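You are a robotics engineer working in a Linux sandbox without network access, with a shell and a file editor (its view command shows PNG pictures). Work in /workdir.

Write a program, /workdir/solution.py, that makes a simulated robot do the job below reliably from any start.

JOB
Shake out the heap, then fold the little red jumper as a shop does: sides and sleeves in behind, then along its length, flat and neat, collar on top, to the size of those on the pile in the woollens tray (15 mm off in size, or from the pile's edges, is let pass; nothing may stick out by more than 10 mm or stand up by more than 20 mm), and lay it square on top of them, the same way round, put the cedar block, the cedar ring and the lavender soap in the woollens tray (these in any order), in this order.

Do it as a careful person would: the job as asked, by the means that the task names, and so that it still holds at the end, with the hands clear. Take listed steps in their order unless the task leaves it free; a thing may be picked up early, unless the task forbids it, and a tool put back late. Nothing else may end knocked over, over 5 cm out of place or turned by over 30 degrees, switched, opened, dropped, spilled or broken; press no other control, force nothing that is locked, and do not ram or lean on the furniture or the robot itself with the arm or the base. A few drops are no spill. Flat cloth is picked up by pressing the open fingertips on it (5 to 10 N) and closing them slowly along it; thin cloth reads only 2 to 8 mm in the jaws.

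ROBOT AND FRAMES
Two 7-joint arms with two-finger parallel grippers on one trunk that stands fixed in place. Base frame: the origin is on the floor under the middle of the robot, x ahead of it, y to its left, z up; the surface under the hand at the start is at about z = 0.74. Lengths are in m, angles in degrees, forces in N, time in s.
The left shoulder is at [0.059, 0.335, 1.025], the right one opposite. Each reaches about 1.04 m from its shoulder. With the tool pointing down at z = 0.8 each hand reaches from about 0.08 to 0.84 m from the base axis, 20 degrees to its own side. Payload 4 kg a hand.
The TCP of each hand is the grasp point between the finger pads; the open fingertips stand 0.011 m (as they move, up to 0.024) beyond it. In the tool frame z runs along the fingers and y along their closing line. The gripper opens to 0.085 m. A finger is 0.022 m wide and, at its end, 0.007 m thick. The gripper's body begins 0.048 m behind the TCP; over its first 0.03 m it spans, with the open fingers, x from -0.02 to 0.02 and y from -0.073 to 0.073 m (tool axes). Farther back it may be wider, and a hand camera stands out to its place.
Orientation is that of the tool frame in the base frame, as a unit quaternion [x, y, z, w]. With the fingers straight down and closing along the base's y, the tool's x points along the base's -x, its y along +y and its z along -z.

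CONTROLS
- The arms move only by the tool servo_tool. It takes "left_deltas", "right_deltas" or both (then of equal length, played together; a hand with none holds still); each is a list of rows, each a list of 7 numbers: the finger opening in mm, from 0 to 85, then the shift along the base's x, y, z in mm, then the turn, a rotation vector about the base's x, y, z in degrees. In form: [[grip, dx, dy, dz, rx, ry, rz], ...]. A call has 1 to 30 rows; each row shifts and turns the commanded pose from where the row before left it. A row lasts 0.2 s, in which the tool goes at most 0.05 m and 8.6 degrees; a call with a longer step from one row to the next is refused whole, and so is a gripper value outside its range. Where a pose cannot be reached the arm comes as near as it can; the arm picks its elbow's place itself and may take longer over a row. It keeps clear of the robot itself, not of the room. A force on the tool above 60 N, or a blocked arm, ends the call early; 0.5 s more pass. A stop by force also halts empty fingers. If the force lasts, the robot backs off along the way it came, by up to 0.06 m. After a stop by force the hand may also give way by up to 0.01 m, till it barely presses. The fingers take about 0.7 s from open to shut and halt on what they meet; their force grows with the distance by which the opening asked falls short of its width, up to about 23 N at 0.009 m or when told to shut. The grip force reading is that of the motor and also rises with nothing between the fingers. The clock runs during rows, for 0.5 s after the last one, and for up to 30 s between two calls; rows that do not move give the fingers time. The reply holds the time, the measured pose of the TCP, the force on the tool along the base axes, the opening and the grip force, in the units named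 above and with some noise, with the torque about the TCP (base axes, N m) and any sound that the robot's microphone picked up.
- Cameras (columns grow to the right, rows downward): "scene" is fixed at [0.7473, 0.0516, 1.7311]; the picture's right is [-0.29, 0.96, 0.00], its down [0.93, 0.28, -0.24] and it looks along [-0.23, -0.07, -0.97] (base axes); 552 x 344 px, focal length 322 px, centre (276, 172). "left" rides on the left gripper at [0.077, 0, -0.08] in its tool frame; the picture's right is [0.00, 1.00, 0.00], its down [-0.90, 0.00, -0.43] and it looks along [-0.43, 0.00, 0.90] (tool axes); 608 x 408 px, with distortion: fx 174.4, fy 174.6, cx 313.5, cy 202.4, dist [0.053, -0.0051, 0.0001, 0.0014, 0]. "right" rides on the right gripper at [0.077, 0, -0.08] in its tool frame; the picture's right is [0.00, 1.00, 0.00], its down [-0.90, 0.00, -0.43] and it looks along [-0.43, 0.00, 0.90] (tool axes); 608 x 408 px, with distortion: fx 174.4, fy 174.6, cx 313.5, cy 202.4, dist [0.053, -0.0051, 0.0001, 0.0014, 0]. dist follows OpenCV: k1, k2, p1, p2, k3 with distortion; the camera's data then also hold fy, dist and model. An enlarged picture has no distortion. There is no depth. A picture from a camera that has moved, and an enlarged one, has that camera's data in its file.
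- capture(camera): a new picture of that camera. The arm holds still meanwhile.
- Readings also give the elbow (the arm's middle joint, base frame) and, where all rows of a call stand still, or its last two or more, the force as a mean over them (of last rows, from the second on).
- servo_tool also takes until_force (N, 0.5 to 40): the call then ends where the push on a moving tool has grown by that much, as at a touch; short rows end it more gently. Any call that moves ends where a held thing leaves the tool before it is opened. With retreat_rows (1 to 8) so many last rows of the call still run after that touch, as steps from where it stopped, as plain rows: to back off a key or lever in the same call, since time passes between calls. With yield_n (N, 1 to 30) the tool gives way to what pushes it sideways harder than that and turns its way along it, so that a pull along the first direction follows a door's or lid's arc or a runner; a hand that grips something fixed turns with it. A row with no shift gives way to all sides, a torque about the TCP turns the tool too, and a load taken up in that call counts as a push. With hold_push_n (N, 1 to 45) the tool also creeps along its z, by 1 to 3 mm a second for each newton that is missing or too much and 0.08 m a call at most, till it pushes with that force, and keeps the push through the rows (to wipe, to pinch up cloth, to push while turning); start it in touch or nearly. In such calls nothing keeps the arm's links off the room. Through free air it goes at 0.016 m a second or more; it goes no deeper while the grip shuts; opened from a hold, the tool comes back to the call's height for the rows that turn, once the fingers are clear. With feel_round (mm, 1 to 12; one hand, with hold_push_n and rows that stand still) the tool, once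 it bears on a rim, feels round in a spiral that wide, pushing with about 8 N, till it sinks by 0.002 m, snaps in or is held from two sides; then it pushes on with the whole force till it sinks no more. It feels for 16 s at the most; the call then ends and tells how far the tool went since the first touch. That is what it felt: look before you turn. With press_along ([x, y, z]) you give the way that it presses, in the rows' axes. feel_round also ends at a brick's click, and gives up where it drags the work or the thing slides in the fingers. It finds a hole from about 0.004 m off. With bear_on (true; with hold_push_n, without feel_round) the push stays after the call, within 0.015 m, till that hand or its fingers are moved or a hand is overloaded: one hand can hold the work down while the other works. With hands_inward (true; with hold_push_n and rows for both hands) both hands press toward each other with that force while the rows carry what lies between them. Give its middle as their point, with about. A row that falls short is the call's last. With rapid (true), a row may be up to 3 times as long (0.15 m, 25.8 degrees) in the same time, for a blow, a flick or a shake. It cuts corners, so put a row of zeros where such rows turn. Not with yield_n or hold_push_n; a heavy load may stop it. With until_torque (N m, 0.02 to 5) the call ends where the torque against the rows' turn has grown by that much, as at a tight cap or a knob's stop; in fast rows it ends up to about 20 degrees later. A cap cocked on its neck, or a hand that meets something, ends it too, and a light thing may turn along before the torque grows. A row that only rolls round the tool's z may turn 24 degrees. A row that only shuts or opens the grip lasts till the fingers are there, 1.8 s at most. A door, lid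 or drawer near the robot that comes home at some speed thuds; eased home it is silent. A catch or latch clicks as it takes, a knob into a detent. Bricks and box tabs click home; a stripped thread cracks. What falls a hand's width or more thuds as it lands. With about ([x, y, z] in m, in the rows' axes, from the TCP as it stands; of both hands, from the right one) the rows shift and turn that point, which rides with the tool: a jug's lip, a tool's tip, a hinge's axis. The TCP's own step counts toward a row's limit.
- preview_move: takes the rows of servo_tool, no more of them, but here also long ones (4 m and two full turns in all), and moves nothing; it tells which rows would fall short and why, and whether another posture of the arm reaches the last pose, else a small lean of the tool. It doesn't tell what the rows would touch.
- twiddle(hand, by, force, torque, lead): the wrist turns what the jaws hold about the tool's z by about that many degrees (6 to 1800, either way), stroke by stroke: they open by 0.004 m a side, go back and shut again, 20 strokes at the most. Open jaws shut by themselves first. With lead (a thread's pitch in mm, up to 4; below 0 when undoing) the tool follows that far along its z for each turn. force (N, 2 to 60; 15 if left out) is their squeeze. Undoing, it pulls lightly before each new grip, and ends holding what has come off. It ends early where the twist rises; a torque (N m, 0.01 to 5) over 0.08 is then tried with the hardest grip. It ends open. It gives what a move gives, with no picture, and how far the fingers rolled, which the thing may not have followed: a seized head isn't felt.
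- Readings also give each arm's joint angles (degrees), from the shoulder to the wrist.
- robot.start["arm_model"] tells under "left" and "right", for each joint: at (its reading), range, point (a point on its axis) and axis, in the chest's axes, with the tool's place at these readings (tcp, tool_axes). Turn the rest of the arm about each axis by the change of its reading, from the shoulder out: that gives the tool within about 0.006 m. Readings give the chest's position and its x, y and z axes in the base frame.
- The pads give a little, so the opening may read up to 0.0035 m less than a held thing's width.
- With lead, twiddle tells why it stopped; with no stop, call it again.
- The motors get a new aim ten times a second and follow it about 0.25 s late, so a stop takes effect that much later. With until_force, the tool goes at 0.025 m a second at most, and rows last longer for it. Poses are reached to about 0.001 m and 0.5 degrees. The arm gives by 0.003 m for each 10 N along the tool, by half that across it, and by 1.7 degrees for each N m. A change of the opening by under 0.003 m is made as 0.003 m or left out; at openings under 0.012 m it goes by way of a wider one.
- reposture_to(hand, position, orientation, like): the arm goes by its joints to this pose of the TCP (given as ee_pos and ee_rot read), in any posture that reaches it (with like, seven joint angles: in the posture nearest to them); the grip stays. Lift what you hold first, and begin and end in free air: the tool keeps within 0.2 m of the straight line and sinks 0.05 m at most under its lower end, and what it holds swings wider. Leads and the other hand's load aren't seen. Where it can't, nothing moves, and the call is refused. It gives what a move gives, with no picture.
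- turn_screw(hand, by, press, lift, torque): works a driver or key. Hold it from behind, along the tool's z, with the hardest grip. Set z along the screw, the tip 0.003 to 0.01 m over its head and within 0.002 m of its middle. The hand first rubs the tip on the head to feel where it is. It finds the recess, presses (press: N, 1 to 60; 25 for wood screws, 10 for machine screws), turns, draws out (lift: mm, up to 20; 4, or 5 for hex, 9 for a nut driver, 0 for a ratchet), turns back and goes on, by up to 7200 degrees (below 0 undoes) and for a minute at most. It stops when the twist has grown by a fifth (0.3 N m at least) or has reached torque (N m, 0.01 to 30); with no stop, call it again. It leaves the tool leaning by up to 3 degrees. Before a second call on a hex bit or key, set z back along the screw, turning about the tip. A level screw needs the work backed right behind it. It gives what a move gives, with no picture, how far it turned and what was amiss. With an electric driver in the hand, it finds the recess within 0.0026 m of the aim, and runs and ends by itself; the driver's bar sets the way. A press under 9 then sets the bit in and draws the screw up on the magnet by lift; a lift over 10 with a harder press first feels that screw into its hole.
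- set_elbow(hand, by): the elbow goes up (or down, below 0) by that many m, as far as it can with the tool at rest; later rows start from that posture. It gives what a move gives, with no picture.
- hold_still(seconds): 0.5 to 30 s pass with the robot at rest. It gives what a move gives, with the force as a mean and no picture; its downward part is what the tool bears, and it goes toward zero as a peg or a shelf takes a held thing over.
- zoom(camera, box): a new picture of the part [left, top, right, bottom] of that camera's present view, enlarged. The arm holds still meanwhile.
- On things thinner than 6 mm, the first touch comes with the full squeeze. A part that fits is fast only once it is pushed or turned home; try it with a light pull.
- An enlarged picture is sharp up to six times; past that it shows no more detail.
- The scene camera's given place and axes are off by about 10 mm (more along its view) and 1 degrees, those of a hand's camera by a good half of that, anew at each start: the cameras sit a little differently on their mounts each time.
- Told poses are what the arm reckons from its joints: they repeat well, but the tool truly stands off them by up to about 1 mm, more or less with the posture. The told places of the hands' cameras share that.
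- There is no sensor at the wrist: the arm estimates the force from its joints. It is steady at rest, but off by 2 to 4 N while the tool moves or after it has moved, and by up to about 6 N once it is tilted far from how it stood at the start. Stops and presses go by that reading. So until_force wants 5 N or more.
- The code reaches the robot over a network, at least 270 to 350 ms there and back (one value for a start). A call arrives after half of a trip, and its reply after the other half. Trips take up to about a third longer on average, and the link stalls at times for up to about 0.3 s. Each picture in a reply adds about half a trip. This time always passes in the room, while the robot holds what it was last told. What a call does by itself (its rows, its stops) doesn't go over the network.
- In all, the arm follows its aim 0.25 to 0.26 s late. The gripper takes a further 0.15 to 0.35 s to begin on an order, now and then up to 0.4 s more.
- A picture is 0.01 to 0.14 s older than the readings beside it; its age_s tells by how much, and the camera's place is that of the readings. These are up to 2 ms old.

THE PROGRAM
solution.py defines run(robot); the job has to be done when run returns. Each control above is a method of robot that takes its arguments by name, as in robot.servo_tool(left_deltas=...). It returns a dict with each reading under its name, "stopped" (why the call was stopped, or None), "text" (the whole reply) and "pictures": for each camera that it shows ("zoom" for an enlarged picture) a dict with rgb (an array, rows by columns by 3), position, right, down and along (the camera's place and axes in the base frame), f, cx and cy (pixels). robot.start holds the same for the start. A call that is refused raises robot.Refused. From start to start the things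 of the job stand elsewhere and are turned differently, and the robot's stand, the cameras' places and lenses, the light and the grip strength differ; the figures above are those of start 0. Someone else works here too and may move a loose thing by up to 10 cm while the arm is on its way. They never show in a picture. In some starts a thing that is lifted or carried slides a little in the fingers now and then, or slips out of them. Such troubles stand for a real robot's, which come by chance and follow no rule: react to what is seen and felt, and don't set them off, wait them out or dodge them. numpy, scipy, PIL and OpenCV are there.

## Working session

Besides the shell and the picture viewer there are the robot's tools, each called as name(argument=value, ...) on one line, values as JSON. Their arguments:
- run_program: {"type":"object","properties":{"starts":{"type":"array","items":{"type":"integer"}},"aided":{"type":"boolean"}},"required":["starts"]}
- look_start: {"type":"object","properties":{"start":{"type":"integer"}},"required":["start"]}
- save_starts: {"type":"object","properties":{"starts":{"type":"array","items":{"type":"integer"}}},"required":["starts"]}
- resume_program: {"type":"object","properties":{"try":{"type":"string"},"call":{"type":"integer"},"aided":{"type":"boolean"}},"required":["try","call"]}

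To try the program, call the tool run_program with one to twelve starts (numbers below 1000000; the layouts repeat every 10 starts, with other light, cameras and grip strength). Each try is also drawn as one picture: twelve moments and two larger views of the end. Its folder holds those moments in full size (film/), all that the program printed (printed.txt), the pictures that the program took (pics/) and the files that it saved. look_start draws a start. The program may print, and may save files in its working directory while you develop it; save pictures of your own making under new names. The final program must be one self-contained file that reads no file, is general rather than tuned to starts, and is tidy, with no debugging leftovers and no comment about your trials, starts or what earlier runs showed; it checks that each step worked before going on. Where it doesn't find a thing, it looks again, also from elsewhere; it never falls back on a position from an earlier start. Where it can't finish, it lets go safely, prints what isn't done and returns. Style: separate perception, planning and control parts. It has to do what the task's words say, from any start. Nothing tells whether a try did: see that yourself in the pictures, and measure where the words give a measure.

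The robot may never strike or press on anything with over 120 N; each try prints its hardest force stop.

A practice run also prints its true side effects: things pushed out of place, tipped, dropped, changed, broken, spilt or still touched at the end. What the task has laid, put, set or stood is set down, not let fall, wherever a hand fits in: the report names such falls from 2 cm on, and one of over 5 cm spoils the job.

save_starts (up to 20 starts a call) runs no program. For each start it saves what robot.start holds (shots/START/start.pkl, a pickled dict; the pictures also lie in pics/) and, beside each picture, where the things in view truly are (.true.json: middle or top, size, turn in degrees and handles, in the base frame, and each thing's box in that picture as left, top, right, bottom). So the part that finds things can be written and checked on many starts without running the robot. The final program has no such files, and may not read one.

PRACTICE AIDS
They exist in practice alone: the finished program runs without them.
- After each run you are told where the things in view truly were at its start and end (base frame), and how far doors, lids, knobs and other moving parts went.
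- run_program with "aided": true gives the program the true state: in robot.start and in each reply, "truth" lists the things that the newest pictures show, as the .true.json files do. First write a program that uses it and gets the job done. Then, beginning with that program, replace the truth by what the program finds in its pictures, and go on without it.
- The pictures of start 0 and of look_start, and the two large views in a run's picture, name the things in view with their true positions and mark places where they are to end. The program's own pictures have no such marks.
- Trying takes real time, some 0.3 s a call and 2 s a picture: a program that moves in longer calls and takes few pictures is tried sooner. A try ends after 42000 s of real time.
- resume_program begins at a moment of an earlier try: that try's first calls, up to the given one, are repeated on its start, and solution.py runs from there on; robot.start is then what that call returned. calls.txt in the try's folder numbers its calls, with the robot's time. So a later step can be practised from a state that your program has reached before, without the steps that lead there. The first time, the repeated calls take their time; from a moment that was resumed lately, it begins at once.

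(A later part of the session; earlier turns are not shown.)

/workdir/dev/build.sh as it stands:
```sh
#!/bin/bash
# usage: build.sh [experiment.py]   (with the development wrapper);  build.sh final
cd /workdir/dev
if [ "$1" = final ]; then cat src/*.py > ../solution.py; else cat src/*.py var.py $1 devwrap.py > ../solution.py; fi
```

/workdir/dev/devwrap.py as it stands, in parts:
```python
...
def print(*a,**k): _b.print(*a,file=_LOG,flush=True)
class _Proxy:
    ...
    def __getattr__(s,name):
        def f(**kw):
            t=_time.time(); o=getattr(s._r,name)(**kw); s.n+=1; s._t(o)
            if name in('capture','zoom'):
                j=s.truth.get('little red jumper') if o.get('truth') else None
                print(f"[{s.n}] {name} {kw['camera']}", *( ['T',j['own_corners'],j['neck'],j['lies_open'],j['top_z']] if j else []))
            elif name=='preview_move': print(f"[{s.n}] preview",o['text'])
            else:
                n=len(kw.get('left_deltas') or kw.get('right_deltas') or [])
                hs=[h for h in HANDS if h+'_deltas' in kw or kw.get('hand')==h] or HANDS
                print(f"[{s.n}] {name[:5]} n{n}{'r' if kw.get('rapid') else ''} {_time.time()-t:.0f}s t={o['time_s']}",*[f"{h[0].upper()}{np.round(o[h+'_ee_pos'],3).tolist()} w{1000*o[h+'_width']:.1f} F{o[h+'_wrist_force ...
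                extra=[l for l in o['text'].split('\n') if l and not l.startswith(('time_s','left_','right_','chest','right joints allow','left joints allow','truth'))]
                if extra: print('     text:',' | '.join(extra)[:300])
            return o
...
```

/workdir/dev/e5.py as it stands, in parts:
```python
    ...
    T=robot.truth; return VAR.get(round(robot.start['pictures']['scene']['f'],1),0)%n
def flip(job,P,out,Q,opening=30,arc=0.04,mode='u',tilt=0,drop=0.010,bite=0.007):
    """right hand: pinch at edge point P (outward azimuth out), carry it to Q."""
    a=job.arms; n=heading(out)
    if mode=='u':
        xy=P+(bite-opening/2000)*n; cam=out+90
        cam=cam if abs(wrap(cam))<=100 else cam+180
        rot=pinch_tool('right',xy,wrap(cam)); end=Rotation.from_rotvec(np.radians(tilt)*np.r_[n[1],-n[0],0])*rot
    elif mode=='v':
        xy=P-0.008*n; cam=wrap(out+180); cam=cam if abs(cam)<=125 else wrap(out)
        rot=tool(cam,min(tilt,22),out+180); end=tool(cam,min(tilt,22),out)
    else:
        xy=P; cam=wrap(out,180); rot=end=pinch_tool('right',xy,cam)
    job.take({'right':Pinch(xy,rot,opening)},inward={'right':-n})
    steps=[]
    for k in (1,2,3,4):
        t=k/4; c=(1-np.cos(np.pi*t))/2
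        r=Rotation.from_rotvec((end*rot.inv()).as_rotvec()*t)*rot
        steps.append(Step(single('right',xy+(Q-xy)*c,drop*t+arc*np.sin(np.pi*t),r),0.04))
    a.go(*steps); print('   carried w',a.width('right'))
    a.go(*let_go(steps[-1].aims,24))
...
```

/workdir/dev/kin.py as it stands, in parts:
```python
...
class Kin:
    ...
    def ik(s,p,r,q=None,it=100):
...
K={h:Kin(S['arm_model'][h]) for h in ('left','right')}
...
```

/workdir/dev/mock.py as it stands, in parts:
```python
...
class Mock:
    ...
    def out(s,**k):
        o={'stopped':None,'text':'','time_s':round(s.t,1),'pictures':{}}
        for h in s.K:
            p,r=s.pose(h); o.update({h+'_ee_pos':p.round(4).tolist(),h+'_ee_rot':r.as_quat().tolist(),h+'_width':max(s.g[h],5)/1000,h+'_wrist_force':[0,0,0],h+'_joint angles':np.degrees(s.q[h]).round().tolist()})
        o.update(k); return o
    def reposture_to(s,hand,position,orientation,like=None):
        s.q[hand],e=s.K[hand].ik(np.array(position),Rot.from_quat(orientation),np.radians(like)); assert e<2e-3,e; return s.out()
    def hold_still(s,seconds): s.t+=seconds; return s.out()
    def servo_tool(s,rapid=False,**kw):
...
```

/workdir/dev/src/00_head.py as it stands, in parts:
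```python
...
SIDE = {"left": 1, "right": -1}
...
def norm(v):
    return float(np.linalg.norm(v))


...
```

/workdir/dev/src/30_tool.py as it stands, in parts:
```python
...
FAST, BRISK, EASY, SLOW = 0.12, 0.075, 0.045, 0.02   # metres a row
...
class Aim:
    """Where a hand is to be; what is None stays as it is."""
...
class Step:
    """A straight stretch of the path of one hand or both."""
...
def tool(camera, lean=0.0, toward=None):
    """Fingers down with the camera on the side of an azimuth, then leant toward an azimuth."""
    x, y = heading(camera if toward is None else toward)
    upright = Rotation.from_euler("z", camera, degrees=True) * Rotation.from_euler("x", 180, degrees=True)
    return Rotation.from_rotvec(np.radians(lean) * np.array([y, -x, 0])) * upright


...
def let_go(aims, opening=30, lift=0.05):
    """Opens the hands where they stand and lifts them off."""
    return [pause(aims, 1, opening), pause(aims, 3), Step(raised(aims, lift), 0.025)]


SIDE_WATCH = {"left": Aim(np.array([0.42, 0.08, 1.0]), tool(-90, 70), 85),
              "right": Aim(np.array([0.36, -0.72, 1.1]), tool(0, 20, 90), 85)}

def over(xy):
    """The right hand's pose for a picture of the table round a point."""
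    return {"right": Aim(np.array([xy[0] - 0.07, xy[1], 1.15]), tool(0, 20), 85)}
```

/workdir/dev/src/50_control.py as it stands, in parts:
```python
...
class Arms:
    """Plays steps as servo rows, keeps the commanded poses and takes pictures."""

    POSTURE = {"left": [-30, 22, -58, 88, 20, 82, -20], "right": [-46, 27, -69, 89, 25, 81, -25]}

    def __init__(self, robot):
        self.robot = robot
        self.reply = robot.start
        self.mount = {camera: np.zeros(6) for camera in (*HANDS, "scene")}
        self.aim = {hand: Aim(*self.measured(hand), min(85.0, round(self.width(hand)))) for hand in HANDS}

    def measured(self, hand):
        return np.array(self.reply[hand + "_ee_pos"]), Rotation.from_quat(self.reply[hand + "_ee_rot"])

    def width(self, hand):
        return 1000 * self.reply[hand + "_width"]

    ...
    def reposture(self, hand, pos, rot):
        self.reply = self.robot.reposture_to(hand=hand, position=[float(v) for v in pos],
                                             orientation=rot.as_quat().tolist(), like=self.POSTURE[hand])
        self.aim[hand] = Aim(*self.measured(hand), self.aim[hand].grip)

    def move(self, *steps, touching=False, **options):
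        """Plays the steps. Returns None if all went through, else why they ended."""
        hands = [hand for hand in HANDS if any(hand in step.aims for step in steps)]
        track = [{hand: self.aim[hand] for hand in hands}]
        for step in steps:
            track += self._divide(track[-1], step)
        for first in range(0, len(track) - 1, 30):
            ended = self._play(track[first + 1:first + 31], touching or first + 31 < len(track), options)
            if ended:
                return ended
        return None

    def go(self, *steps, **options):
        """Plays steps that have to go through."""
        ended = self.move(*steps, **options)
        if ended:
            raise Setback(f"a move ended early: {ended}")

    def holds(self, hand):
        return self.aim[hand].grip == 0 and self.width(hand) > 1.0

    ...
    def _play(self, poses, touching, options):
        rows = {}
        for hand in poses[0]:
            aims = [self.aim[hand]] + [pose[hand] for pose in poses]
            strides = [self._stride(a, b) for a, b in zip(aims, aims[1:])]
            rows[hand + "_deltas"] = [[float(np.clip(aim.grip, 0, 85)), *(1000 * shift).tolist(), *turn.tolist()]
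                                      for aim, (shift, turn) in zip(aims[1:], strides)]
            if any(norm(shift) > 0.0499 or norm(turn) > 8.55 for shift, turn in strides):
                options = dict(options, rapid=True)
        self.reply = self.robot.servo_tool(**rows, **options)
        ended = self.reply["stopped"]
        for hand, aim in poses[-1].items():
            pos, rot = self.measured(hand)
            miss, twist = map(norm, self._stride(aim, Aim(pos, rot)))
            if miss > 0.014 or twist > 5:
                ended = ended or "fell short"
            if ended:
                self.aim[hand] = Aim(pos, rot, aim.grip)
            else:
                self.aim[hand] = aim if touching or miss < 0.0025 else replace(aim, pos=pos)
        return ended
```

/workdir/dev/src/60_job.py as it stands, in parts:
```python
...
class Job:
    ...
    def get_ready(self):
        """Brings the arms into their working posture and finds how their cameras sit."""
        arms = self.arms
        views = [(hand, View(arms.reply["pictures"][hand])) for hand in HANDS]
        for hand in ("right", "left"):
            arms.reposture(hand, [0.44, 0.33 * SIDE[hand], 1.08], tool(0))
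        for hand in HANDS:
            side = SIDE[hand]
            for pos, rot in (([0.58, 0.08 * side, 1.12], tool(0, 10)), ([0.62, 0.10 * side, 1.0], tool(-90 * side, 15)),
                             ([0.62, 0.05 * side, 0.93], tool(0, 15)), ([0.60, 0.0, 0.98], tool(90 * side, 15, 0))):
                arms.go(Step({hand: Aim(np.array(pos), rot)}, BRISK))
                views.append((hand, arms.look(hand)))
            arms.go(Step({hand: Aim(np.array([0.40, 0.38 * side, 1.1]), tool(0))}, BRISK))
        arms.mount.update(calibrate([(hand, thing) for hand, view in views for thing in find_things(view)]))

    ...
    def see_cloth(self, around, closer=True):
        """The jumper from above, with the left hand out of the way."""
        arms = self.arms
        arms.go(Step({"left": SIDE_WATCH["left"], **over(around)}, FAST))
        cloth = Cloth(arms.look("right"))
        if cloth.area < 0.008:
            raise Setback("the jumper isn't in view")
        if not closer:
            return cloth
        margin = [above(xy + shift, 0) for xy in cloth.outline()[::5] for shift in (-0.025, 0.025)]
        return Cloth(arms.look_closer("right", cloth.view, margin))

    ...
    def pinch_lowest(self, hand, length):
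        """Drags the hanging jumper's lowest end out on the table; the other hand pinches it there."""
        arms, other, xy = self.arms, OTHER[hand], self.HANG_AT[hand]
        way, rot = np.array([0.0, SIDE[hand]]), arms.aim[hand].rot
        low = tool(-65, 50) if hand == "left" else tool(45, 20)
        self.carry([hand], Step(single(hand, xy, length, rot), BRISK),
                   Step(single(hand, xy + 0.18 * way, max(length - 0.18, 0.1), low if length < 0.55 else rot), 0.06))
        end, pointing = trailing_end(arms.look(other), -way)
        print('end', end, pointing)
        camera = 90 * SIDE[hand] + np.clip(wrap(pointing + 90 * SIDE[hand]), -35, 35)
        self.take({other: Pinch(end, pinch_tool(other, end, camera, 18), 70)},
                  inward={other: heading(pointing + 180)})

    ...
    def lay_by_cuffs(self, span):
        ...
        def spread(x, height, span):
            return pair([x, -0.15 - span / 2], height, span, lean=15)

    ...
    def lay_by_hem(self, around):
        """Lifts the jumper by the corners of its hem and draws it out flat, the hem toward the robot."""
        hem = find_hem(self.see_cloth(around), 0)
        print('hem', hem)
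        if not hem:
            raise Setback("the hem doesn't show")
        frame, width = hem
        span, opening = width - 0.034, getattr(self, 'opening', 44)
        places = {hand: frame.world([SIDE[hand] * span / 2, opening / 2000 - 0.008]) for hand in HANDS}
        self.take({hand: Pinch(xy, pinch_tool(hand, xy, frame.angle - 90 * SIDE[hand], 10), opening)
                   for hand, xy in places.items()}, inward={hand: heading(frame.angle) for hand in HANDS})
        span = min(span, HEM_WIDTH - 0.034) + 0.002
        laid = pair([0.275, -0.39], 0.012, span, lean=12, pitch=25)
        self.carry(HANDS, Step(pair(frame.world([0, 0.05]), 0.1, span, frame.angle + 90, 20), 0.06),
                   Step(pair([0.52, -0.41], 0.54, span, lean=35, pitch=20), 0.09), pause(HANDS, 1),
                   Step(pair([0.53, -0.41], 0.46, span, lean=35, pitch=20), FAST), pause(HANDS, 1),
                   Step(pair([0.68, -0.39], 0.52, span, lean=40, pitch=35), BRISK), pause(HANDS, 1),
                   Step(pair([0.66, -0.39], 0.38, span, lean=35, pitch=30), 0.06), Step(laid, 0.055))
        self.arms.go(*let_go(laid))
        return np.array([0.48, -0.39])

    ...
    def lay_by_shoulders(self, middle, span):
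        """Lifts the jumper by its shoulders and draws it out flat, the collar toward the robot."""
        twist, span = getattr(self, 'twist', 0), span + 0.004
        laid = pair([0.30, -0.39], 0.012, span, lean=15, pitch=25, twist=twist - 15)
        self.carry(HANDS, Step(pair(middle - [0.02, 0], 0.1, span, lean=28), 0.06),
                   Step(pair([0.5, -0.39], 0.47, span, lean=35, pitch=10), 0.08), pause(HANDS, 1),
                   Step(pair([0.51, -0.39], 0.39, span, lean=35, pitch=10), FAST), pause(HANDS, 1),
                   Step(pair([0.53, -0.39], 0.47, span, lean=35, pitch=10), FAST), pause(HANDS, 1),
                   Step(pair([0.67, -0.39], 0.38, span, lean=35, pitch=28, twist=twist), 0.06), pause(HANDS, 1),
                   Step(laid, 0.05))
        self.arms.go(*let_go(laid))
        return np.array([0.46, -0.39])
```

```bash
cd /workdir/dev; python3 - <<'EOF'
s=open('mock.py').read()
s=s.replace("        s.q[hand],e=s.K[hand].ik(np.array(position),Rot.from_quat(orientation),np.radians(like)); assert e<2e-3,e; return s.out()",
"""        q=L=np.radians(like)
        for _ in range(8): q,e=s.K[hand].ik(np.array(position),Rot.from_quat(orientation),q+0.3*(L-q))
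        s.q[hand]=q; assert e<2e-3,e; s.t+=4; return s.out()""")
open('mock.py','w').write(s)
s=open('devwrap.py').read()
s=s.replace("*( ['T',j['own_corners'],j['neck'],j['lies_open'],j['top_z']] if j else []))","*( ['T',str(j['own_corners']).replace(' ',''),j['neck'],j['lies_open'],j['top_z']] if j and name=='capture' else []))")
open('devwrap.py','w').write(s)
s=open('src/30_tool.py').read()
s=s.replace('''SIDE_WATCH = {"left": Aim(np.array([0.42, 0.08, 1.0]), tool(-90, 70), 85),''','''REST = Aim(np.array([0.44, 0.12, 1.0]), tool(-60, 20), 85)
SIDE_WATCH = {"left": Aim(np.array([0.42, 0.02, 0.98]), tool(-90, 55), 85),''')
s=s.replace('''    return {"right": Aim(np.array([xy[0] - 0.07, xy[1], 1.15]), tool(0, 20), 85)}''','''    return Aim(np.array([xy[0] - 0.07, xy[1], 1.13]), tool(0, 20), 85)''')
open('src/30_tool.py','w').write(s)
s=open('src/50_control.py').read()
s=s.replace('''POSTURE = {"left": [-30, 22, -58, 88, 20, 82, -20], "right": [-46, 27, -69, 89, 25, 81, -25]}''','''POSTURE = {"left": [-5, 35, -50, 88, 15, 65, 10], "right": [-65, 40, -80, 92, 35, 75, -10]}''')
i=s.index("    def reposture"); j=s.index("    def move")
s=s[:i]+'''    def reposture(self, hand, aim):
        """Takes a free hand to a pose in its working posture, from which servo moves let it drift."""
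        pos, rot = self.measured(hand)
        if hand in self.settled and norm(pos - aim.pos) < 0.005 and (rot * aim.rot.inv()).magnitude() < 0.02:
            return
        try:
            self.reply = self.robot.reposture_to(hand=hand, position=aim.pos.tolist(),
                                                 orientation=aim.rot.as_quat().tolist(), like=self.POSTURE[hand])
        except self.robot.Refused as refusal:
            print('refused', refusal)
            self.go(Step({hand: aim}, BRISK))
        self.aim[hand] = Aim(*self.measured(hand), self.aim[hand].grip)
        self.settled.add(hand)

'''+s[j:]
s=s.replace("        self.reply = robot.start\n","        self.reply = robot.start\n        self.settled = set()\n")
s=s.replace("        self.reply = self.robot.servo_tool(**rows, **options)\n","        self.reply = self.robot.servo_tool(**rows, **options)\n        self.settled -= set(poses[0])\n")
open('src/50_control.py','w').write(s)
s=open('src/60_job.py').read()
s=s.replace("arms.reposture(hand, [0.44, 0.33 * SIDE[hand], 1.08], tool(0))","arms.reposture(hand, Aim(np.array([0.44, 0.33 * SIDE[hand], 1.08]), tool(0)))")
s=s.replace('''        arms.go(Step({"left": SIDE_WATCH["left"], **over(around)}, FAST))
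''','''        aims = {"left": REST, "right": over(around)}
        away = {hand: aim for hand, aim in aims.items() if norm(arms.pos(hand) - aim.pos) > 0.005}
        if away:
            arms.go(Step(away, FAST))
        for hand, aim in aims.items():
            arms.reposture(hand, aim)
''')
open('src/60_job.py','w').write(s)
EOF
./build.sh e5.py; python3 mock.py 0 | cut -c1-200 | grep -v "capture\|zoom" | sed 's/F\[0,0,0\]//g' | tail -n +14
```

```text
[16] servo n5r 0s t=25.6 R[0.62,-0.05,0.93] w85.0  q[5,49,-52,72,52,68,-61]
[18] servo n5r 0s t=28.0 R[0.6,-0.0,0.98] w85.0  q[19,43,-36,65,36,70,-145]
[20] servo n6r 0s t=30.5 R[0.4,-0.38,1.1] w85.0  q[-70,21,-85,91,21,88,-15]
[21] servo n5r 0s t=32.4 L[0.37,0.02,1.12] w85.0  q[19,22,-40,71,14,92,-57]
Box(frame=Frame(origin=array([0.44, 0.02]), angle=2), size=array([0.171, 0.176])) Box(frame=Frame(origin=array([0.42, 0.05]), angle=2), size=array([0.27, 0.29])) {'left': array([ 0.003,  0.001, -0.002
[23] servo n3r 0s t=34.3 L[0.44,0.12,1.0] w85.0  q[-25,17,-56,107,5,46,29] R[0.4,-0.36,1.13] w85.0  q[-109,21,-125,103,23,71,-19]
[24] repos n0 0s t=38.3 L[0.44,0.12,1.0] w85.0  q[-28,19,-61,107,10,46,25]
[25] repos n0 0s t=42.3 R[0.4,-0.36,1.13] w85.0  q[-98,27,-124,103,32,75,-29]
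[27] servo n10r 0s t=45.7 L[0.463,-0.328,0.846] w85.0  q[49,68,-35,35,34,67,-4] R[0.36,-0.72,1.1] w85.0  q[-77,49,-63,41,27,117,33]
[28] servo n2 0s t=46.9 L[0.463,-0.328,0.788] w85.0  q[49,72,-34,37,35,61,-5]
[29] servo n1 0s t=48.0 L[0.463,-0.328,0.788] w5.0  q[49,72,-34,37,35,61,-5]
[30] servo n17r 0s t=52.2 L[0.41,-0.389,1.317] w5.0  q[45,30,-34,64,49,19,-34] R[0.36,-0.72,1.1] w85.0  q[-77,49,-63,41,27,117,33]
lowest 0.22257674249888382 L 0.33742325750111624
[32] servo n8r 0s t=55.2 L[0.412,-0.214,0.921] w5.0  q[69,35,24,112,54,-26,-51]
end [ 0.415 -0.388] -88.43564158304599
[34] servo n7r 0s t=57.9 R[0.416,-0.393,0.79] w70.0  q[-66,64,-72,115,54,54,60]
[35] servo n9 0s t=60.6 R[0.416,-0.396,0.763] w5.0  q[-65,66,-69,116,58,51,59]
pinch {'right': (70, 5.0, np.int64(0))}
[36] servo n14r 0s t=64.2 L[0.42,0.02,0.98] w85.0  q[29,26,27,119,102,-69,-42] R[0.404,-0.296,1.548] w5.0  q[-103,26,-126,49,-9,82,27]
lowest 0.10985880754127653 L 0.6801411924587235
[38] servo n7r 0s t=67.0 R[0.404,-0.476,1.258] w5.0  q[-112,60,-118,93,3,65,52]
end [ 0.407 -0.297] 89.65548486702585
[40] servo n6r 0s t=69.5 L[0.407,-0.292,0.79] w70.0  q[71,62,35,63,129,-55,-118]
[41] servo n9 0s t=72.2 L[0.407,-0.29,0.763] w5.0  q[71,64,34,64,127,-52,-116]
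pinch {'left': (70, 5.0, np.int64(0))}
[42] servo n6r 0s t=74.2 L[0.4,-0.144,1.166] w5.0  q[67,33,45,46,144,-98,-128] R[0.396,-0.781,1.164] w5.0  q[-76,51,-93,33,59,116,119]
[43] servo n23 0s t=79.7 L[0.4,-0.144,1.166] w5.0  q[67,33,45,46,144,-98,-128] R[0.394,-0.86,1.164] w5.0  q[-80,52,-93,35,64,105,125]
span 0.7058574908675063
[44] servo n16r 0s t=83.7 L[0.55,-0.144,0.796] w5.0  q[54,61,35,63,131,-61,-102] R[0.546,-0.857,0.794] w5.0  q[-64,80,-69,34,58,81,123]
[45] servo n8 0s t=86.2 L[0.55,-0.144,0.871] w50.0  q[54,56,37,59,134,-69,-107] R[0.546,-0.857,0.869] w50.0  q[-63,74,-70,30,57,87,124]
[46] servo n5r 0s t=88.0 L[0.44,0.12,1.0] w85.0  q[66,13,56,110,147,-53,-114] R[0.38,-0.503,1.13] w85.0  q[-129,18,-111,98,11,69,18]
[47] repos n0 0s t=92.0 L[0.44,0.12,1.0] w85.0  q[-28,19,-61,107,10,46,25]
[48] repos n0 0s t=96.0 R[0.38,-0.503,1.13] w85.0  q[-110,35,-117,98,34,78,-7]
hem (Frame(origin=array([ 0.329, -0.52 ]), angle=-0.3390243244514437), 0.2535044378309776)
[51] servo n9r 0s t=99.7 L[0.344,-0.403,0.796] w44.0  q[55,73,-41,39,36,57,12] R[0.342,-0.634,0.795] w44.0  q[-92,83,-93,102,72,90,79]
[52] servo n8 0s t=102.1 L[0.344,-0.402,0.763] w5.0  q[55,75,-40,40,36,54,12] R[0.342,-0.634,0.762] w5.0  q[-92,86,-91,103,76,88,79]
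pinch {'left': (44, 5.0, np.int64(0)), 'right': (44, 5.0, np.int64(0))}
[53] servo n28r 0s t=108.6 L[0.265,-0.274,0.775] w5.0  q[73,54,-16,85,60,41,-34] R[0.265,-0.505,0.775] w5.0  q[-119,89,-93,142,85,63,70]
[54] servo n7 0s t=110.8 L[0.265,-0.274,0.825] w30.0  q[71,50,-19,84,56,46,-29] R[0.265,-0.505,0.825] w30.0  q[-119,82,-101,140,74,64,72]
[55] servo n5r 0s t=112.7 L[0.44,0.12,1.0] w85.0  q[-21,16,-51,107,2,46,32] R[0.41,-0.39,1.13] w85.0  q[-111,20,-120,101,21,70,-11]
[56] repos n0 0s t=116.7 L[0.44,0.12,1.0] w85.0  q[-28,19,-61,107,10,46,25]
[57] repos n0 0s t=120.7 R[0.41,-0.39,1.13] w85.0  q[-99,28,-119,101,32,75,-23]
hem (Frame(origin=array([ 0.263, -0.388]), angle=-0.3390243244514579), 0.2535044378309777)
shoulder edge left 0.0020000000000000018
shoulder edge right 0.0020000000000000018
[60] servo n8r 0s t=124.1 L[0.584,-0.297,0.796] w44.0  q[39,73,-34,37,32,52,3] R[0.585,-0.479,0.795] w44.0  q[-55,72,-75,85,63,69,38]
[61] servo n8 0s t=126.6 L[0.583,-0.296,0.763] w5.0  q[39,75,-34,38,33,49,3] R[0.585,-0.48,0.762] w5.0  q[-54,74,-72,85,66,66,38]
pinch {'left': (44, 5.0, np.int64(0)), 'right': (44, 5.0, np.int64(0))}
[62] servo n27r 0s t=132.8 L[0.29,-0.296,0.774] w5.0  q[71,55,-15,82,61,38,-17] R[0.29,-0.484,0.774] w5.0  q[-108,60,-63,141,81,22,90]
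[63] servo n7 0s t=135.1 L[0.29,-0.296,0.824] w30.0  q[69,51,-19,81,57,43,-12] R[0.29,-0.484,0.824] w30.0  q[-114,58,-77,139,62,31,101]
[64] servo n5r 0s t=136.9 L[0.44,0.12,1.0] w85.0  q[-19,15,-48,107,0,46,34] R[0.39,-0.39,1.13] w85.0  q[-155,13,-146,103,4,67,9]
[65] repos n0 0s t=140.9 L[0.44,0.12,1.0] w85.0  q[-28,19,-61,107,10,46,25]
[66] repos n0 0s t=144.9 R[0.39,-0.39,1.13] w85.0  q[-102,30,-125,103,32,76,-25]
hem (Frame(origin=array([ 0.63 , -0.391]), angle=-180.67403689798448), 0.25501764644824093)
sleeve op 1 0 0.15601861500229677 0.29818524740966823
[69] servo n6r 0s t=148.0 R[0.336,-0.534,0.794] w36.0  q[-74,44,-54,124,56,43,-55]
[70] servo n8 0s t=150.4 R[0.336,-0.534,0.761] w5.0  q[-70,47,-49,125,63,38,-60]
pinch {'right': (36, 5.0, np.int64(0))}
[71] servo n8 0s t=152.8 R[0.336,-0.41,0.776] w5.0  q[-30,45,-44,126,59,54,-95]
   carried w 5.0
[72] servo n7 0s t=155.1 R[0.336,-0.41,0.826] w24.0  q[-34,39,-50,124,50,59,-87]
[73] servo n3r 0s t=156.5 R[0.39,-0.39,1.13] w85.0  q[-106,27,-125,103,30,75,-22]
[74] repos n0 0s t=160.5 R[0.39,-0.39,1.13] w85.0  q[-102,30,-125,103,32,76,-25]
cuff op 1 [0.185 0.028] [0.156 0.298]
[77] servo n7r 0s t=163.8 R[0.588,-0.574,0.789] w66.0  q[-50,65,-55,74,53,68,-16]
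[78] servo n9 0s t=166.4 R[0.588,-0.574,0.761] w5.0  q[-49,67,-54,75,55,66,-17]
pinch {'right': (66, 5.0, np.int64(0))}
[79] servo n11 0s t=169.5 R[0.58,-0.37,0.784] w5.0  q[-33,59,-54,88,53,60,-42]
   carried w 5.0
[80] servo n7 0s t=171.8 R[0.58,-0.37,0.834] w24.0  q[-34,55,-57,86,49,66,-39]
[81] servo n3r 0s t=173.2 R[0.39,-0.39,1.13] w85.0  q[-108,26,-125,103,28,74,-20]
[82] repos n0 0s t=177.2 R[0.39,-0.39,1.13] w85.0  q[-102,30,-125,103,32,76,-25]
hem op 1 0 0.133
[85] servo n7r 0s t=180.4 R[0.614,-0.515,0.795] w30.0  q[-43,64,-55,73,52,69,-15]
[86] servo n8 0s t=182.9 R[0.614,-0.515,0.761] w5.0  q[-43,67,-54,74,54,66,-16]
pinch {'right': (30, 5.0, np.int64(0))}
[87] servo n4 0s t=184.5 R[0.616,-0.431,0.774] w5.0  q[-36,64,-54,79,54,64,-26]
   carried w 5.0
[88] servo n7 0s t=186.8 R[0.616,-0.431,0.824] w24.0  q[-37,60,-56,77,50,69,-24]
[89] servo n4r 0s t=188.4 R[0.39,-0.39,1.13] w85.0  q[-111,25,-125,103,26,73,-17]
[90] repos n0 0s t=192.4 R[0.39,-0.39,1.13] w85.0  q[-102,30,-125,103,32,76,-25]
sleeve op -1 2 -0.2125617609407707 0.17
[93] servo n7r 0s t=195.7 R[0.462,-0.187,0.794] w36.0  q[-11,47,-47,108,47,47,-62]
[94] servo n8 0s t=198.1 R[0.462,-0.187,0.761] w5.0  q[-8,50,-43,109,51,42,-65]
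pinch {'right': (36, 5.0, np.int64(0))}
[95] servo n11 0s t=201.2 R[0.46,-0.423,0.776] w5.0  q[-62,61,-60,105,41,49,-14]
   carried w 5.0
[96] servo n7 0s t=203.4 R[0.46,-0.423,0.826] w24.0  q[-64,56,-65,104,37,55,-13]
[97] servo n3r 0s t=204.9 R[0.39,-0.39,1.13] w85.0  q[-115,23,-126,103,23,71,-14]
[98] repos n0 0s t=208.9 R[0.39,-0.39,1.13] w85.0  q[-102,30,-125,103,32,76,-25]
cuff op -1 [-0.185  0.032] [-0.15   0.302]
[101] servo n7r 0s t=212.1 R[0.588,-0.206,0.789] w66.0  q[-12,59,-50,84,48,61,-41]
[102] servo n9 0s t=214.8 R[0.588,-0.206,0.761] w5.0  q[-12,61,-48,84,50,58,-42]
pinch {'right': (66, 5.0, np.int64(0))}
[103] servo n11 0s t=217.8 R[0.58,-0.41,0.784] w5.0  q[-36,58,-51,88,50,59,-22]
   carried w 5.0
[104] servo n7 0s t=220.1 R[0.58,-0.41,0.834] w24.0  q[-37,54,-54,86,47,64,-19]
[105] servo n3r 0s t=221.5 R[0.39,-0.39,1.13] w85.0  q[-117,22,-126,103,22,71,-12]
[106] repos n0 0s t=225.5 R[0.39,-0.39,1.13] w85.0  q[-102,30,-125,103,32,76,-25]
hem op -1 3 0.137
[109] servo n7r 0s t=228.8 R[0.572,-0.261,0.795] w30.0  q[-19,56,-49,89,48,58,-45]
[110] servo n8 0s t=231.2 R[0.572,-0.261,0.761] w5.0  q[-18,58,-47,90,50,54,-47]
pinch {'right': (30, 5.0, np.int64(0))}
[111] servo n4 0s t=232.9 R[0.57,-0.353,0.774] w5.0  q[-30,57,-49,91,50,56,-37]
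   carried w 5.0
[112] servo n7 0s t=235.1 R[0.57,-0.353,0.824] w24.0  q[-31,53,-52,89,46,61,-34]
[113] servo n3r 0s t=236.6 R[0.39,-0.39,1.13] w85.0  q[-115,23,-126,103,23,71,-14]
[114] repos n0 0s t=240.6 R[0.39,-0.39,1.13] w85.0  q[-102,30,-125,103,32,76,-25]
[117] servo n8r 0s t=244.0 L[0.294,-0.31,0.797] w40.0  q[47,58,-37,76,38,36,-1] R[0.291,-0.463,0.797] w40.0  q[-92,91,-101,125,66,87,55]
[118] servo n8 0s t=246.5 L[0.294,-0.31,0.763] w5.0  q[48,61,-35,77,40,32,-2] R[0.291,-0.463,0.763] w5.0  q[-92,95,-97,126,72,86,55]
pinch {'left': (40, 5.0, np.int64(0)), 'right': (40, 5.0, np.int64(0))}
[119] servo n13 0s t=249.9 L[0.586,-0.309,0.784] w5.0  q[33,78,-46,36,32,50,38] R[0.586,-0.469,0.784] w5.0  q[-56,91,-97,72,68,88,73]
[120] servo n7 0s t=252.2 L[0.586,-0.309,0.834] w26.0  q[33,74,-47,34,31,54,37] R[0.586,-0.469,0.834] w26.0  q[-56,87,-99,70,65,92,72]
[121] servo n5r 0s t=254.0 L[0.44,0.12,1.0] w85.0  q[-28,19,-62,107,10,46,25] R[0.43,-0.39,1.13] w85.0  q[-85,34,-118,99,41,81,-33]
[122] repos n0 0s t=258.0 L[0.44,0.12,1.0] w85.0  q[-28,19,-61,107,10,46,25]
[123] repos n0 0s t=262.0 R[0.43,-0.39,1.13] w85.0  q[-94,26,-114,99,31,73,-21]
[126] servo n8r 0s t=265.5 L[0.602,-0.316,0.792] w72.0  q[32,79,-48,35,31,47,31] R[0.601,-0.462,0.792] w72.0  q[-54,84,-86,70,59,82,76]
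[127] servo n9 0s t=268.1 L[0.601,-0.311,0.765] w5.0  q[31,80,-48,37,31,44,31] R[0.601,-0.466,0.765] w5.0  q[-54,86,-85,70,61,80,77]
pinch {'left': (72, 5.0, np.int64(0)), 'right': (72, 5.0, np.int64(0))}
span 0.13201065257118974
[128] servo n20 0s t=273.0 L[0.343,0.093,1.016] w5.0  q[-48,25,-90,114,8,48,45] R[0.348,-0.06,1.016] w5.0  q[-35,40,-97,111,31,55,22]
[130] servo n10 0s t=276.3 L[0.498,0.098,0.834] w5.0  q[-21,51,-54,104,27,33,48] R[0.503,-0.054,0.834] w5.0  q[-20,62,-70,99,50,45,31]
[131] servo n13r 0s t=279.8 L[0.368,0.067,1.05] w85.0  q[13,17,-36,89,10,77,-51] R[0.42,-0.3,1.05] w50.0  q[-46,18,-67,96,17,77,-23]
[134] servo n5r 0s t=282.6 L[0.437,0.12,0.93] w85.0  q[-43,46,-65,115,-7,32,86]
real 3
```

```bash
cd /workdir/dev; python3 - <<'EOF'
s=open('src/50_control.py').read()
s=s.replace('[-65, 40, -80, 92, 35, 75, -10]','[-55, 33, -70, 92, 28, 78, -12]').replace("self.width(hand) > 1.0","self.width(hand) > 0.7")
open('src/50_control.py','w').write(s)
s=open('src/30_tool.py').read()
s=s.replace("Aim(np.array([0.36, -0.72, 1.1]), tool(0, 20, 90), 85)","Aim(np.array([0.36, -0.71, 1.04]), tool(0, 15, 90), 85)")
open('src/30_tool.py','w').write(s)
s=open('src/60_job.py').read()
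s=s.replace('low = tool(-65, 50) if','low = tool(-65, 25) if')
open('src/60_job.py','w').write(s)
s=open('e5.py').read()
s=s.replace("def flip(job,","def flip(job,*p):\n    try: _flip(job,*p)\n    except Setback as e: print('FLIP FAILED',e); job.arms.move(*let_go({'right':job.arms.aim['right']}))\ndef _flip(job,")
open('e5.py','w').write(s)
EOF
./build.sh e5.py; for s in 0 1 2 3 4 5 10 11; do echo $s; python3 mock.py $s q; done; python3 mock.py 1 | cut -c1-200 | grep -v "capture\|zoom" | sed 's/F\[0,0,0\]//g' | sed -n '22,42p'; grep -n "\[" /tmp/log.txt | sed 's/F\[0,0,0\]//g' | tail -12 | cut -c1-200
```

```text
0
unreach right [ 0.526 -0.491  1.235] 0.004 [-55.  49. -91.  31.  25. 117.  87.]
awake 124.60000000000004
1
awake 124.00000000000004
2
unreach right [ 0.526 -0.487  1.235] 0.006 [-55.  50. -91.  31.  25. 117.  87.]
unreach right [ 0.526 -0.487  1.235] 0.003 [-55.  49. -87.  31.  22. 117.  88.]
awake 124.60000000000002
3
unreach right [ 0.526 -0.491  1.235] 0.004 [-55.  50. -91.  31.  25. 117.  87.]
awake 124.20000000000005
4
awake 125.40000000000003
5
unreach right [ 0.526 -0.489  1.235] 0.005 [-55.  50. -91.  31.  25. 117.  87.]
awake 125.40000000000003
10
awake 125.20000000000003
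11
unreach right [ 0.526 -0.49   1.235] 0.005 [-55.  49. -91.  31.  25. 117.  87.]
awake 126.00000000000003
[29] servo n1 0s t=48.0 L[0.462,-0.296,0.788] w5.0  q[45,68,-34,49,36,56,-8]
[30] servo n17r 0s t=52.2 L[0.41,-0.389,1.317] w5.0  q[45,30,-35,64,50,19,-34] R[0.36,-0.71,1.04] w85.0  q[-85,57,-88,60,45,109,18]
lowest 0.22790444610771354 L 0.3320955538922865
[32] servo n8r 0s t=55.2 L[0.416,-0.221,0.918] w5.0  q[28,48,-51,82,50,45,-25]
end [ 0.423 -0.392] -89.39818369123907
[34] servo n7r 0s t=57.9 R[0.423,-0.397,0.79] w70.0  q[-68,82,-92,114,69,76,46]
[35] servo n9 0s t=60.6 R[0.423,-0.4,0.763] w5.0  q[-68,85,-89,114,73,74,47]
pinch {'right': (70, 5.0, np.int64(0))}
[36] servo n14r 0s t=64.2 L[0.42,0.02,0.98] w85.0  q[-38,67,-92,117,46,29,27] R[0.404,-0.296,1.548] w5.0  q[-88,33,-140,49,18,83,13]
lowest 0.10933692581730947 L 0.6806630741826906
[38] servo n7r 0s t=67.0 R[0.404,-0.476,1.259] w5.0  q[-100,73,-135,93,29,70,28]
end [ 0.397 -0.301] 89.97479940479992
[40] servo n6r 0s t=69.5 L[0.398,-0.296,0.79] w70.0  q[38,69,-52,61,48,53,7]
[41] servo n9 0s t=72.2 L[0.398,-0.293,0.763] w5.0  q[38,70,-50,62,50,50,6]
pinch {'left': (70, 5.0, np.int64(0))}
[42] servo n6r 0s t=74.2 L[0.4,-0.144,1.166] w5.0  q[28,41,-64,43,34,97,19] R[0.396,-0.782,1.164] w5.0  q[-76,51,-93,34,59,116,119]
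[43] servo n23 0s t=79.7 L[0.4,-0.144,1.166] w5.0  q[28,41,-64,43,34,97,19] R[0.394,-0.861,1.164] w5.0  q[-80,52,-93,35,65,104,125]
span 0.706013061437414
[44] servo n16r 0s t=83.7 L[0.55,-0.144,0.796] w5.0  q[18,69,-55,61,46,59,26] R[0.546,-0.857,0.794] w5.0  q[-64,80,-69,34,58,81,123]
[45] servo n8 0s t=86.2 L[0.55,-0.144,0.871] w50.0  q[19,64,-57,57,43,67,28] R[0.546,-0.857,0.869] w50.0  q[-63,74,-70,30,57,87,124]
[46] servo n5r 0s t=88.0 L[0.44,0.12,1.0] w85.0  q[-35,27,-76,107,24,49,11] R[0.38,-0.503,1.13] w85.0  q[-128,18,-110,98,11,70,18]
159:[124] capture right T [[0.6,-0.575,0.745],[0.6,-0.205,0.745],[0.33,-0.237,0.745],[0.33,-0.543,0.745]] [0.274, -0.39, 0.745] 1 0.75
160:[125] zoom right
161:[126] servo n8r 0s t=264.7 L[0.579,-0.288,0.798] w44.0  q[55,71,-8,36,33,57,-60] R[0.584,-0.482,0.795] w44.0  q[-42,59,-51,83,49,62,-20]
162:[127] servo n8 0s t=267.1 L[0.578,-0.287,0.765] w5.0  q[55,74,-8,36,34,54,-61] R[0.584,-0.482,0.763] w5.0  q[-42,62,-50,83,51,59,-21]
165:[128] servo n20 0s t=272.0 L[0.341,0.118,1.014] w5.0  q[-7,6,-38,109,-7,60,-19] R[0.349,-0.084,1.014] w5.0  q[-24,22,-75,105,15,61,-42]
166:[129] zoom scene
167:[130] servo n11 0s t=275.5 L[0.479,0.122,0.832] w5.0  q[0,38,-27,104,9,36,-21] R[0.486,-0.079,0.832] w5.0  q[-7,48,-51,99,36,45,-44]
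168:[131] servo n12r 0s t=278.8 L[0.368,0.068,1.05] w85.0  q[18,16,-30,89,8,77,-49] R[0.42,-0.3,1.05] w50.0  q[-46,18,-67,96,17,77,-24]
169:[132] capture left T [[0.6,-0.575,0.745],[0.6,-0.205,0.745],[0.33,-0.237,0.745],[0.33,-0.543,0.745]] [0.274, -0.39, 0.745] 1 0.75
170:[133] zoom left
171:[134] servo n5r 0s t=281.6 L[0.436,0.12,0.93] w85.0  q[-39,40,-56,115,-22,35,100]
172:[135] capture left T [[0.6,-0.575,0.745],[0.6,-0.205,0.745],[0.33,-0.237,0.745],[0.33,-0.543,0.745]] [0.274, -0.39, 0.745] 1 0.75
```

```bash
cd /workdir/dev; python3 - <<'EOF'
s=open('src/60_job.py').read()
s=s.replace("span, lean=35, pitch=10)","span, lean=28, pitch=28)").replace("span, lean=35, pitch=20)","span, lean=25, pitch=35)")
s=s.replace("0.52, span, lean=40, pitch=35)","0.52, span, lean=30, pitch=45)").replace("0.38, span, lean=35, pitch=30)","0.38, span, lean=28, pitch=35)").replace("lean=35, pitch=28, twist=twist)","lean=28, pitch=35, twist=twist)")
s=s.replace("height, span, lean=15)","height, span, lean=12, pitch=50 * height)")
open('src/60_job.py','w').write(s)
EOF
./build.sh e5.py; for s in 0 1 2 3 4 5 10 11; do echo $s; python3 mock.py $s q; done; python3 mock.py 0 | cut -c1-200 | grep -v "capture\|zoom" | sed 's/F\[0,0,0\]//g' | sed -n '36,64p'
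```

```text
0
awake 124.60000000000004
1
awake 124.00000000000004
2
awake 124.60000000000002
3
awake 124.20000000000005
4
awake 125.40000000000003
5
awake 125.40000000000003
10
awake 125.20000000000003
11
awake 126.00000000000003
pinch {'left': (70, 5.0, np.int64(0))}
[42] servo n6r 0s t=74.0 L[0.392,-0.145,1.164] w5.0  q[32,31,-58,61,44,85,12] R[0.392,-0.785,1.164] w5.0  q[-80,57,-105,30,59,117,122]
[43] servo n23 0s t=79.5 L[0.392,-0.145,1.164] w5.0  q[32,31,-58,61,44,85,12] R[0.39,-0.864,1.162] w5.0  q[-86,58,-106,32,63,105,127]
span 0.7057863601004807
[44] servo n16r 0s t=83.5 L[0.549,-0.145,0.796] w5.0  q[21,68,-53,59,47,62,25] R[0.546,-0.857,0.794] w5.0  q[-64,84,-88,33,78,88,121]
[45] servo n8 0s t=86.0 L[0.549,-0.145,0.87] w50.0  q[21,63,-56,55,44,70,27] R[0.546,-0.857,0.869] w50.0  q[-63,79,-90,30,77,93,121]
[46] servo n5r 0s t=87.8 L[0.44,0.12,1.0] w85.0  q[-35,27,-77,107,25,49,10] R[0.38,-0.503,1.13] w85.0  q[-107,38,-119,98,37,81,-11]
[47] repos n0 0s t=91.8 L[0.44,0.12,1.0] w85.0  q[-28,19,-61,107,10,46,25]
[48] repos n0 0s t=95.8 R[0.38,-0.503,1.13] w85.0  q[-113,31,-115,98,29,76,-2]
hem (Frame(origin=array([ 0.329, -0.52 ]), angle=-0.3390243244514437), 0.2535044378309776)
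[51] servo n9r 0s t=99.5 L[0.344,-0.403,0.796] w44.0  q[55,73,-41,39,36,57,12] R[0.342,-0.634,0.795] w44.0  q[-92,79,-89,102,70,85,81]
[52] servo n8 0s t=101.9 L[0.344,-0.402,0.763] w5.0  q[55,75,-40,40,36,54,12] R[0.342,-0.634,0.762] w5.0  q[-92,82,-87,103,73,83,80]
pinch {'left': (44, 5.0, np.int64(0)), 'right': (44, 5.0, np.int64(0))}
[53] servo n28r 0s t=108.4 L[0.265,-0.274,0.775] w5.0  q[72,54,-18,85,61,42,-35] R[0.265,-0.506,0.775] w5.0  q[-119,83,-87,142,85,56,71]
[54] servo n7 0s t=110.6 L[0.265,-0.274,0.825] w30.0  q[70,50,-21,83,57,47,-29] R[0.265,-0.506,0.825] w30.0  q[-120,77,-96,140,73,57,75]
[55] servo n5r 0s t=112.5 L[0.44,0.12,1.0] w85.0  q[-23,17,-54,107,4,46,31] R[0.41,-0.39,1.13] w85.0  q[-118,17,-122,101,16,68,-6]
[56] repos n0 0s t=116.5 L[0.44,0.12,1.0] w85.0  q[-28,19,-61,107,10,46,25]
[57] repos n0 0s t=120.5 R[0.41,-0.39,1.13] w85.0  q[-101,26,-119,101,29,73,-21]
hem (Frame(origin=array([ 0.263, -0.388]), angle=-0.34104227885886473), 0.2520044642461716)
shoulder edge left 0.0020000000000000018
shoulder edge right 0.0020000000000000018
[60] servo n8r 0s t=123.9 L[0.584,-0.296,0.796] w44.0  q[39,73,-34,37,32,52,3] R[0.585,-0.479,0.795] w44.0  q[-54,70,-72,85,61,67,39]
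[61] servo n8 0s t=126.4 L[0.583,-0.295,0.763] w5.0  q[39,75,-34,38,33,49,3] R[0.585,-0.479,0.762] w5.0  q[-54,72,-70,86,63,64,39]
pinch {'left': (44, 5.0, np.int64(0)), 'right': (44, 5.0, np.int64(0))}
[62] servo n27r 0s t=132.6 L[0.29,-0.296,0.774] w5.0  q[69,56,-18,82,64,39,-19] R[0.29,-0.484,0.774] w5.0  q[-113,80,-83,141,86,49,82]
[63] servo n7 0s t=134.9 L[0.29,-0.296,0.824] w30.0  q[67,51,-22,81,60,44,-13] R[0.29,-0.484,0.824] w30.0  q[-115,74,-92,139,72,51,87]
[64] servo n5r 0s t=136.7 L[0.44,0.12,1.0] w85.0  q[-23,16,-53,107,3,46,31] R[0.39,-0.39,1.13] w85.0  q[-132,17,-132,103,13,68,-2]
[65] repos n0 0s t=140.7 L[0.44,0.12,1.0] w85.0  q[-28,19,-61,107,10,46,25]
[66] repos n0 0s t=144.7 R[0.39,-0.39,1.13] w85.0  q[-104,28,-125,103,31,75,-23]
```

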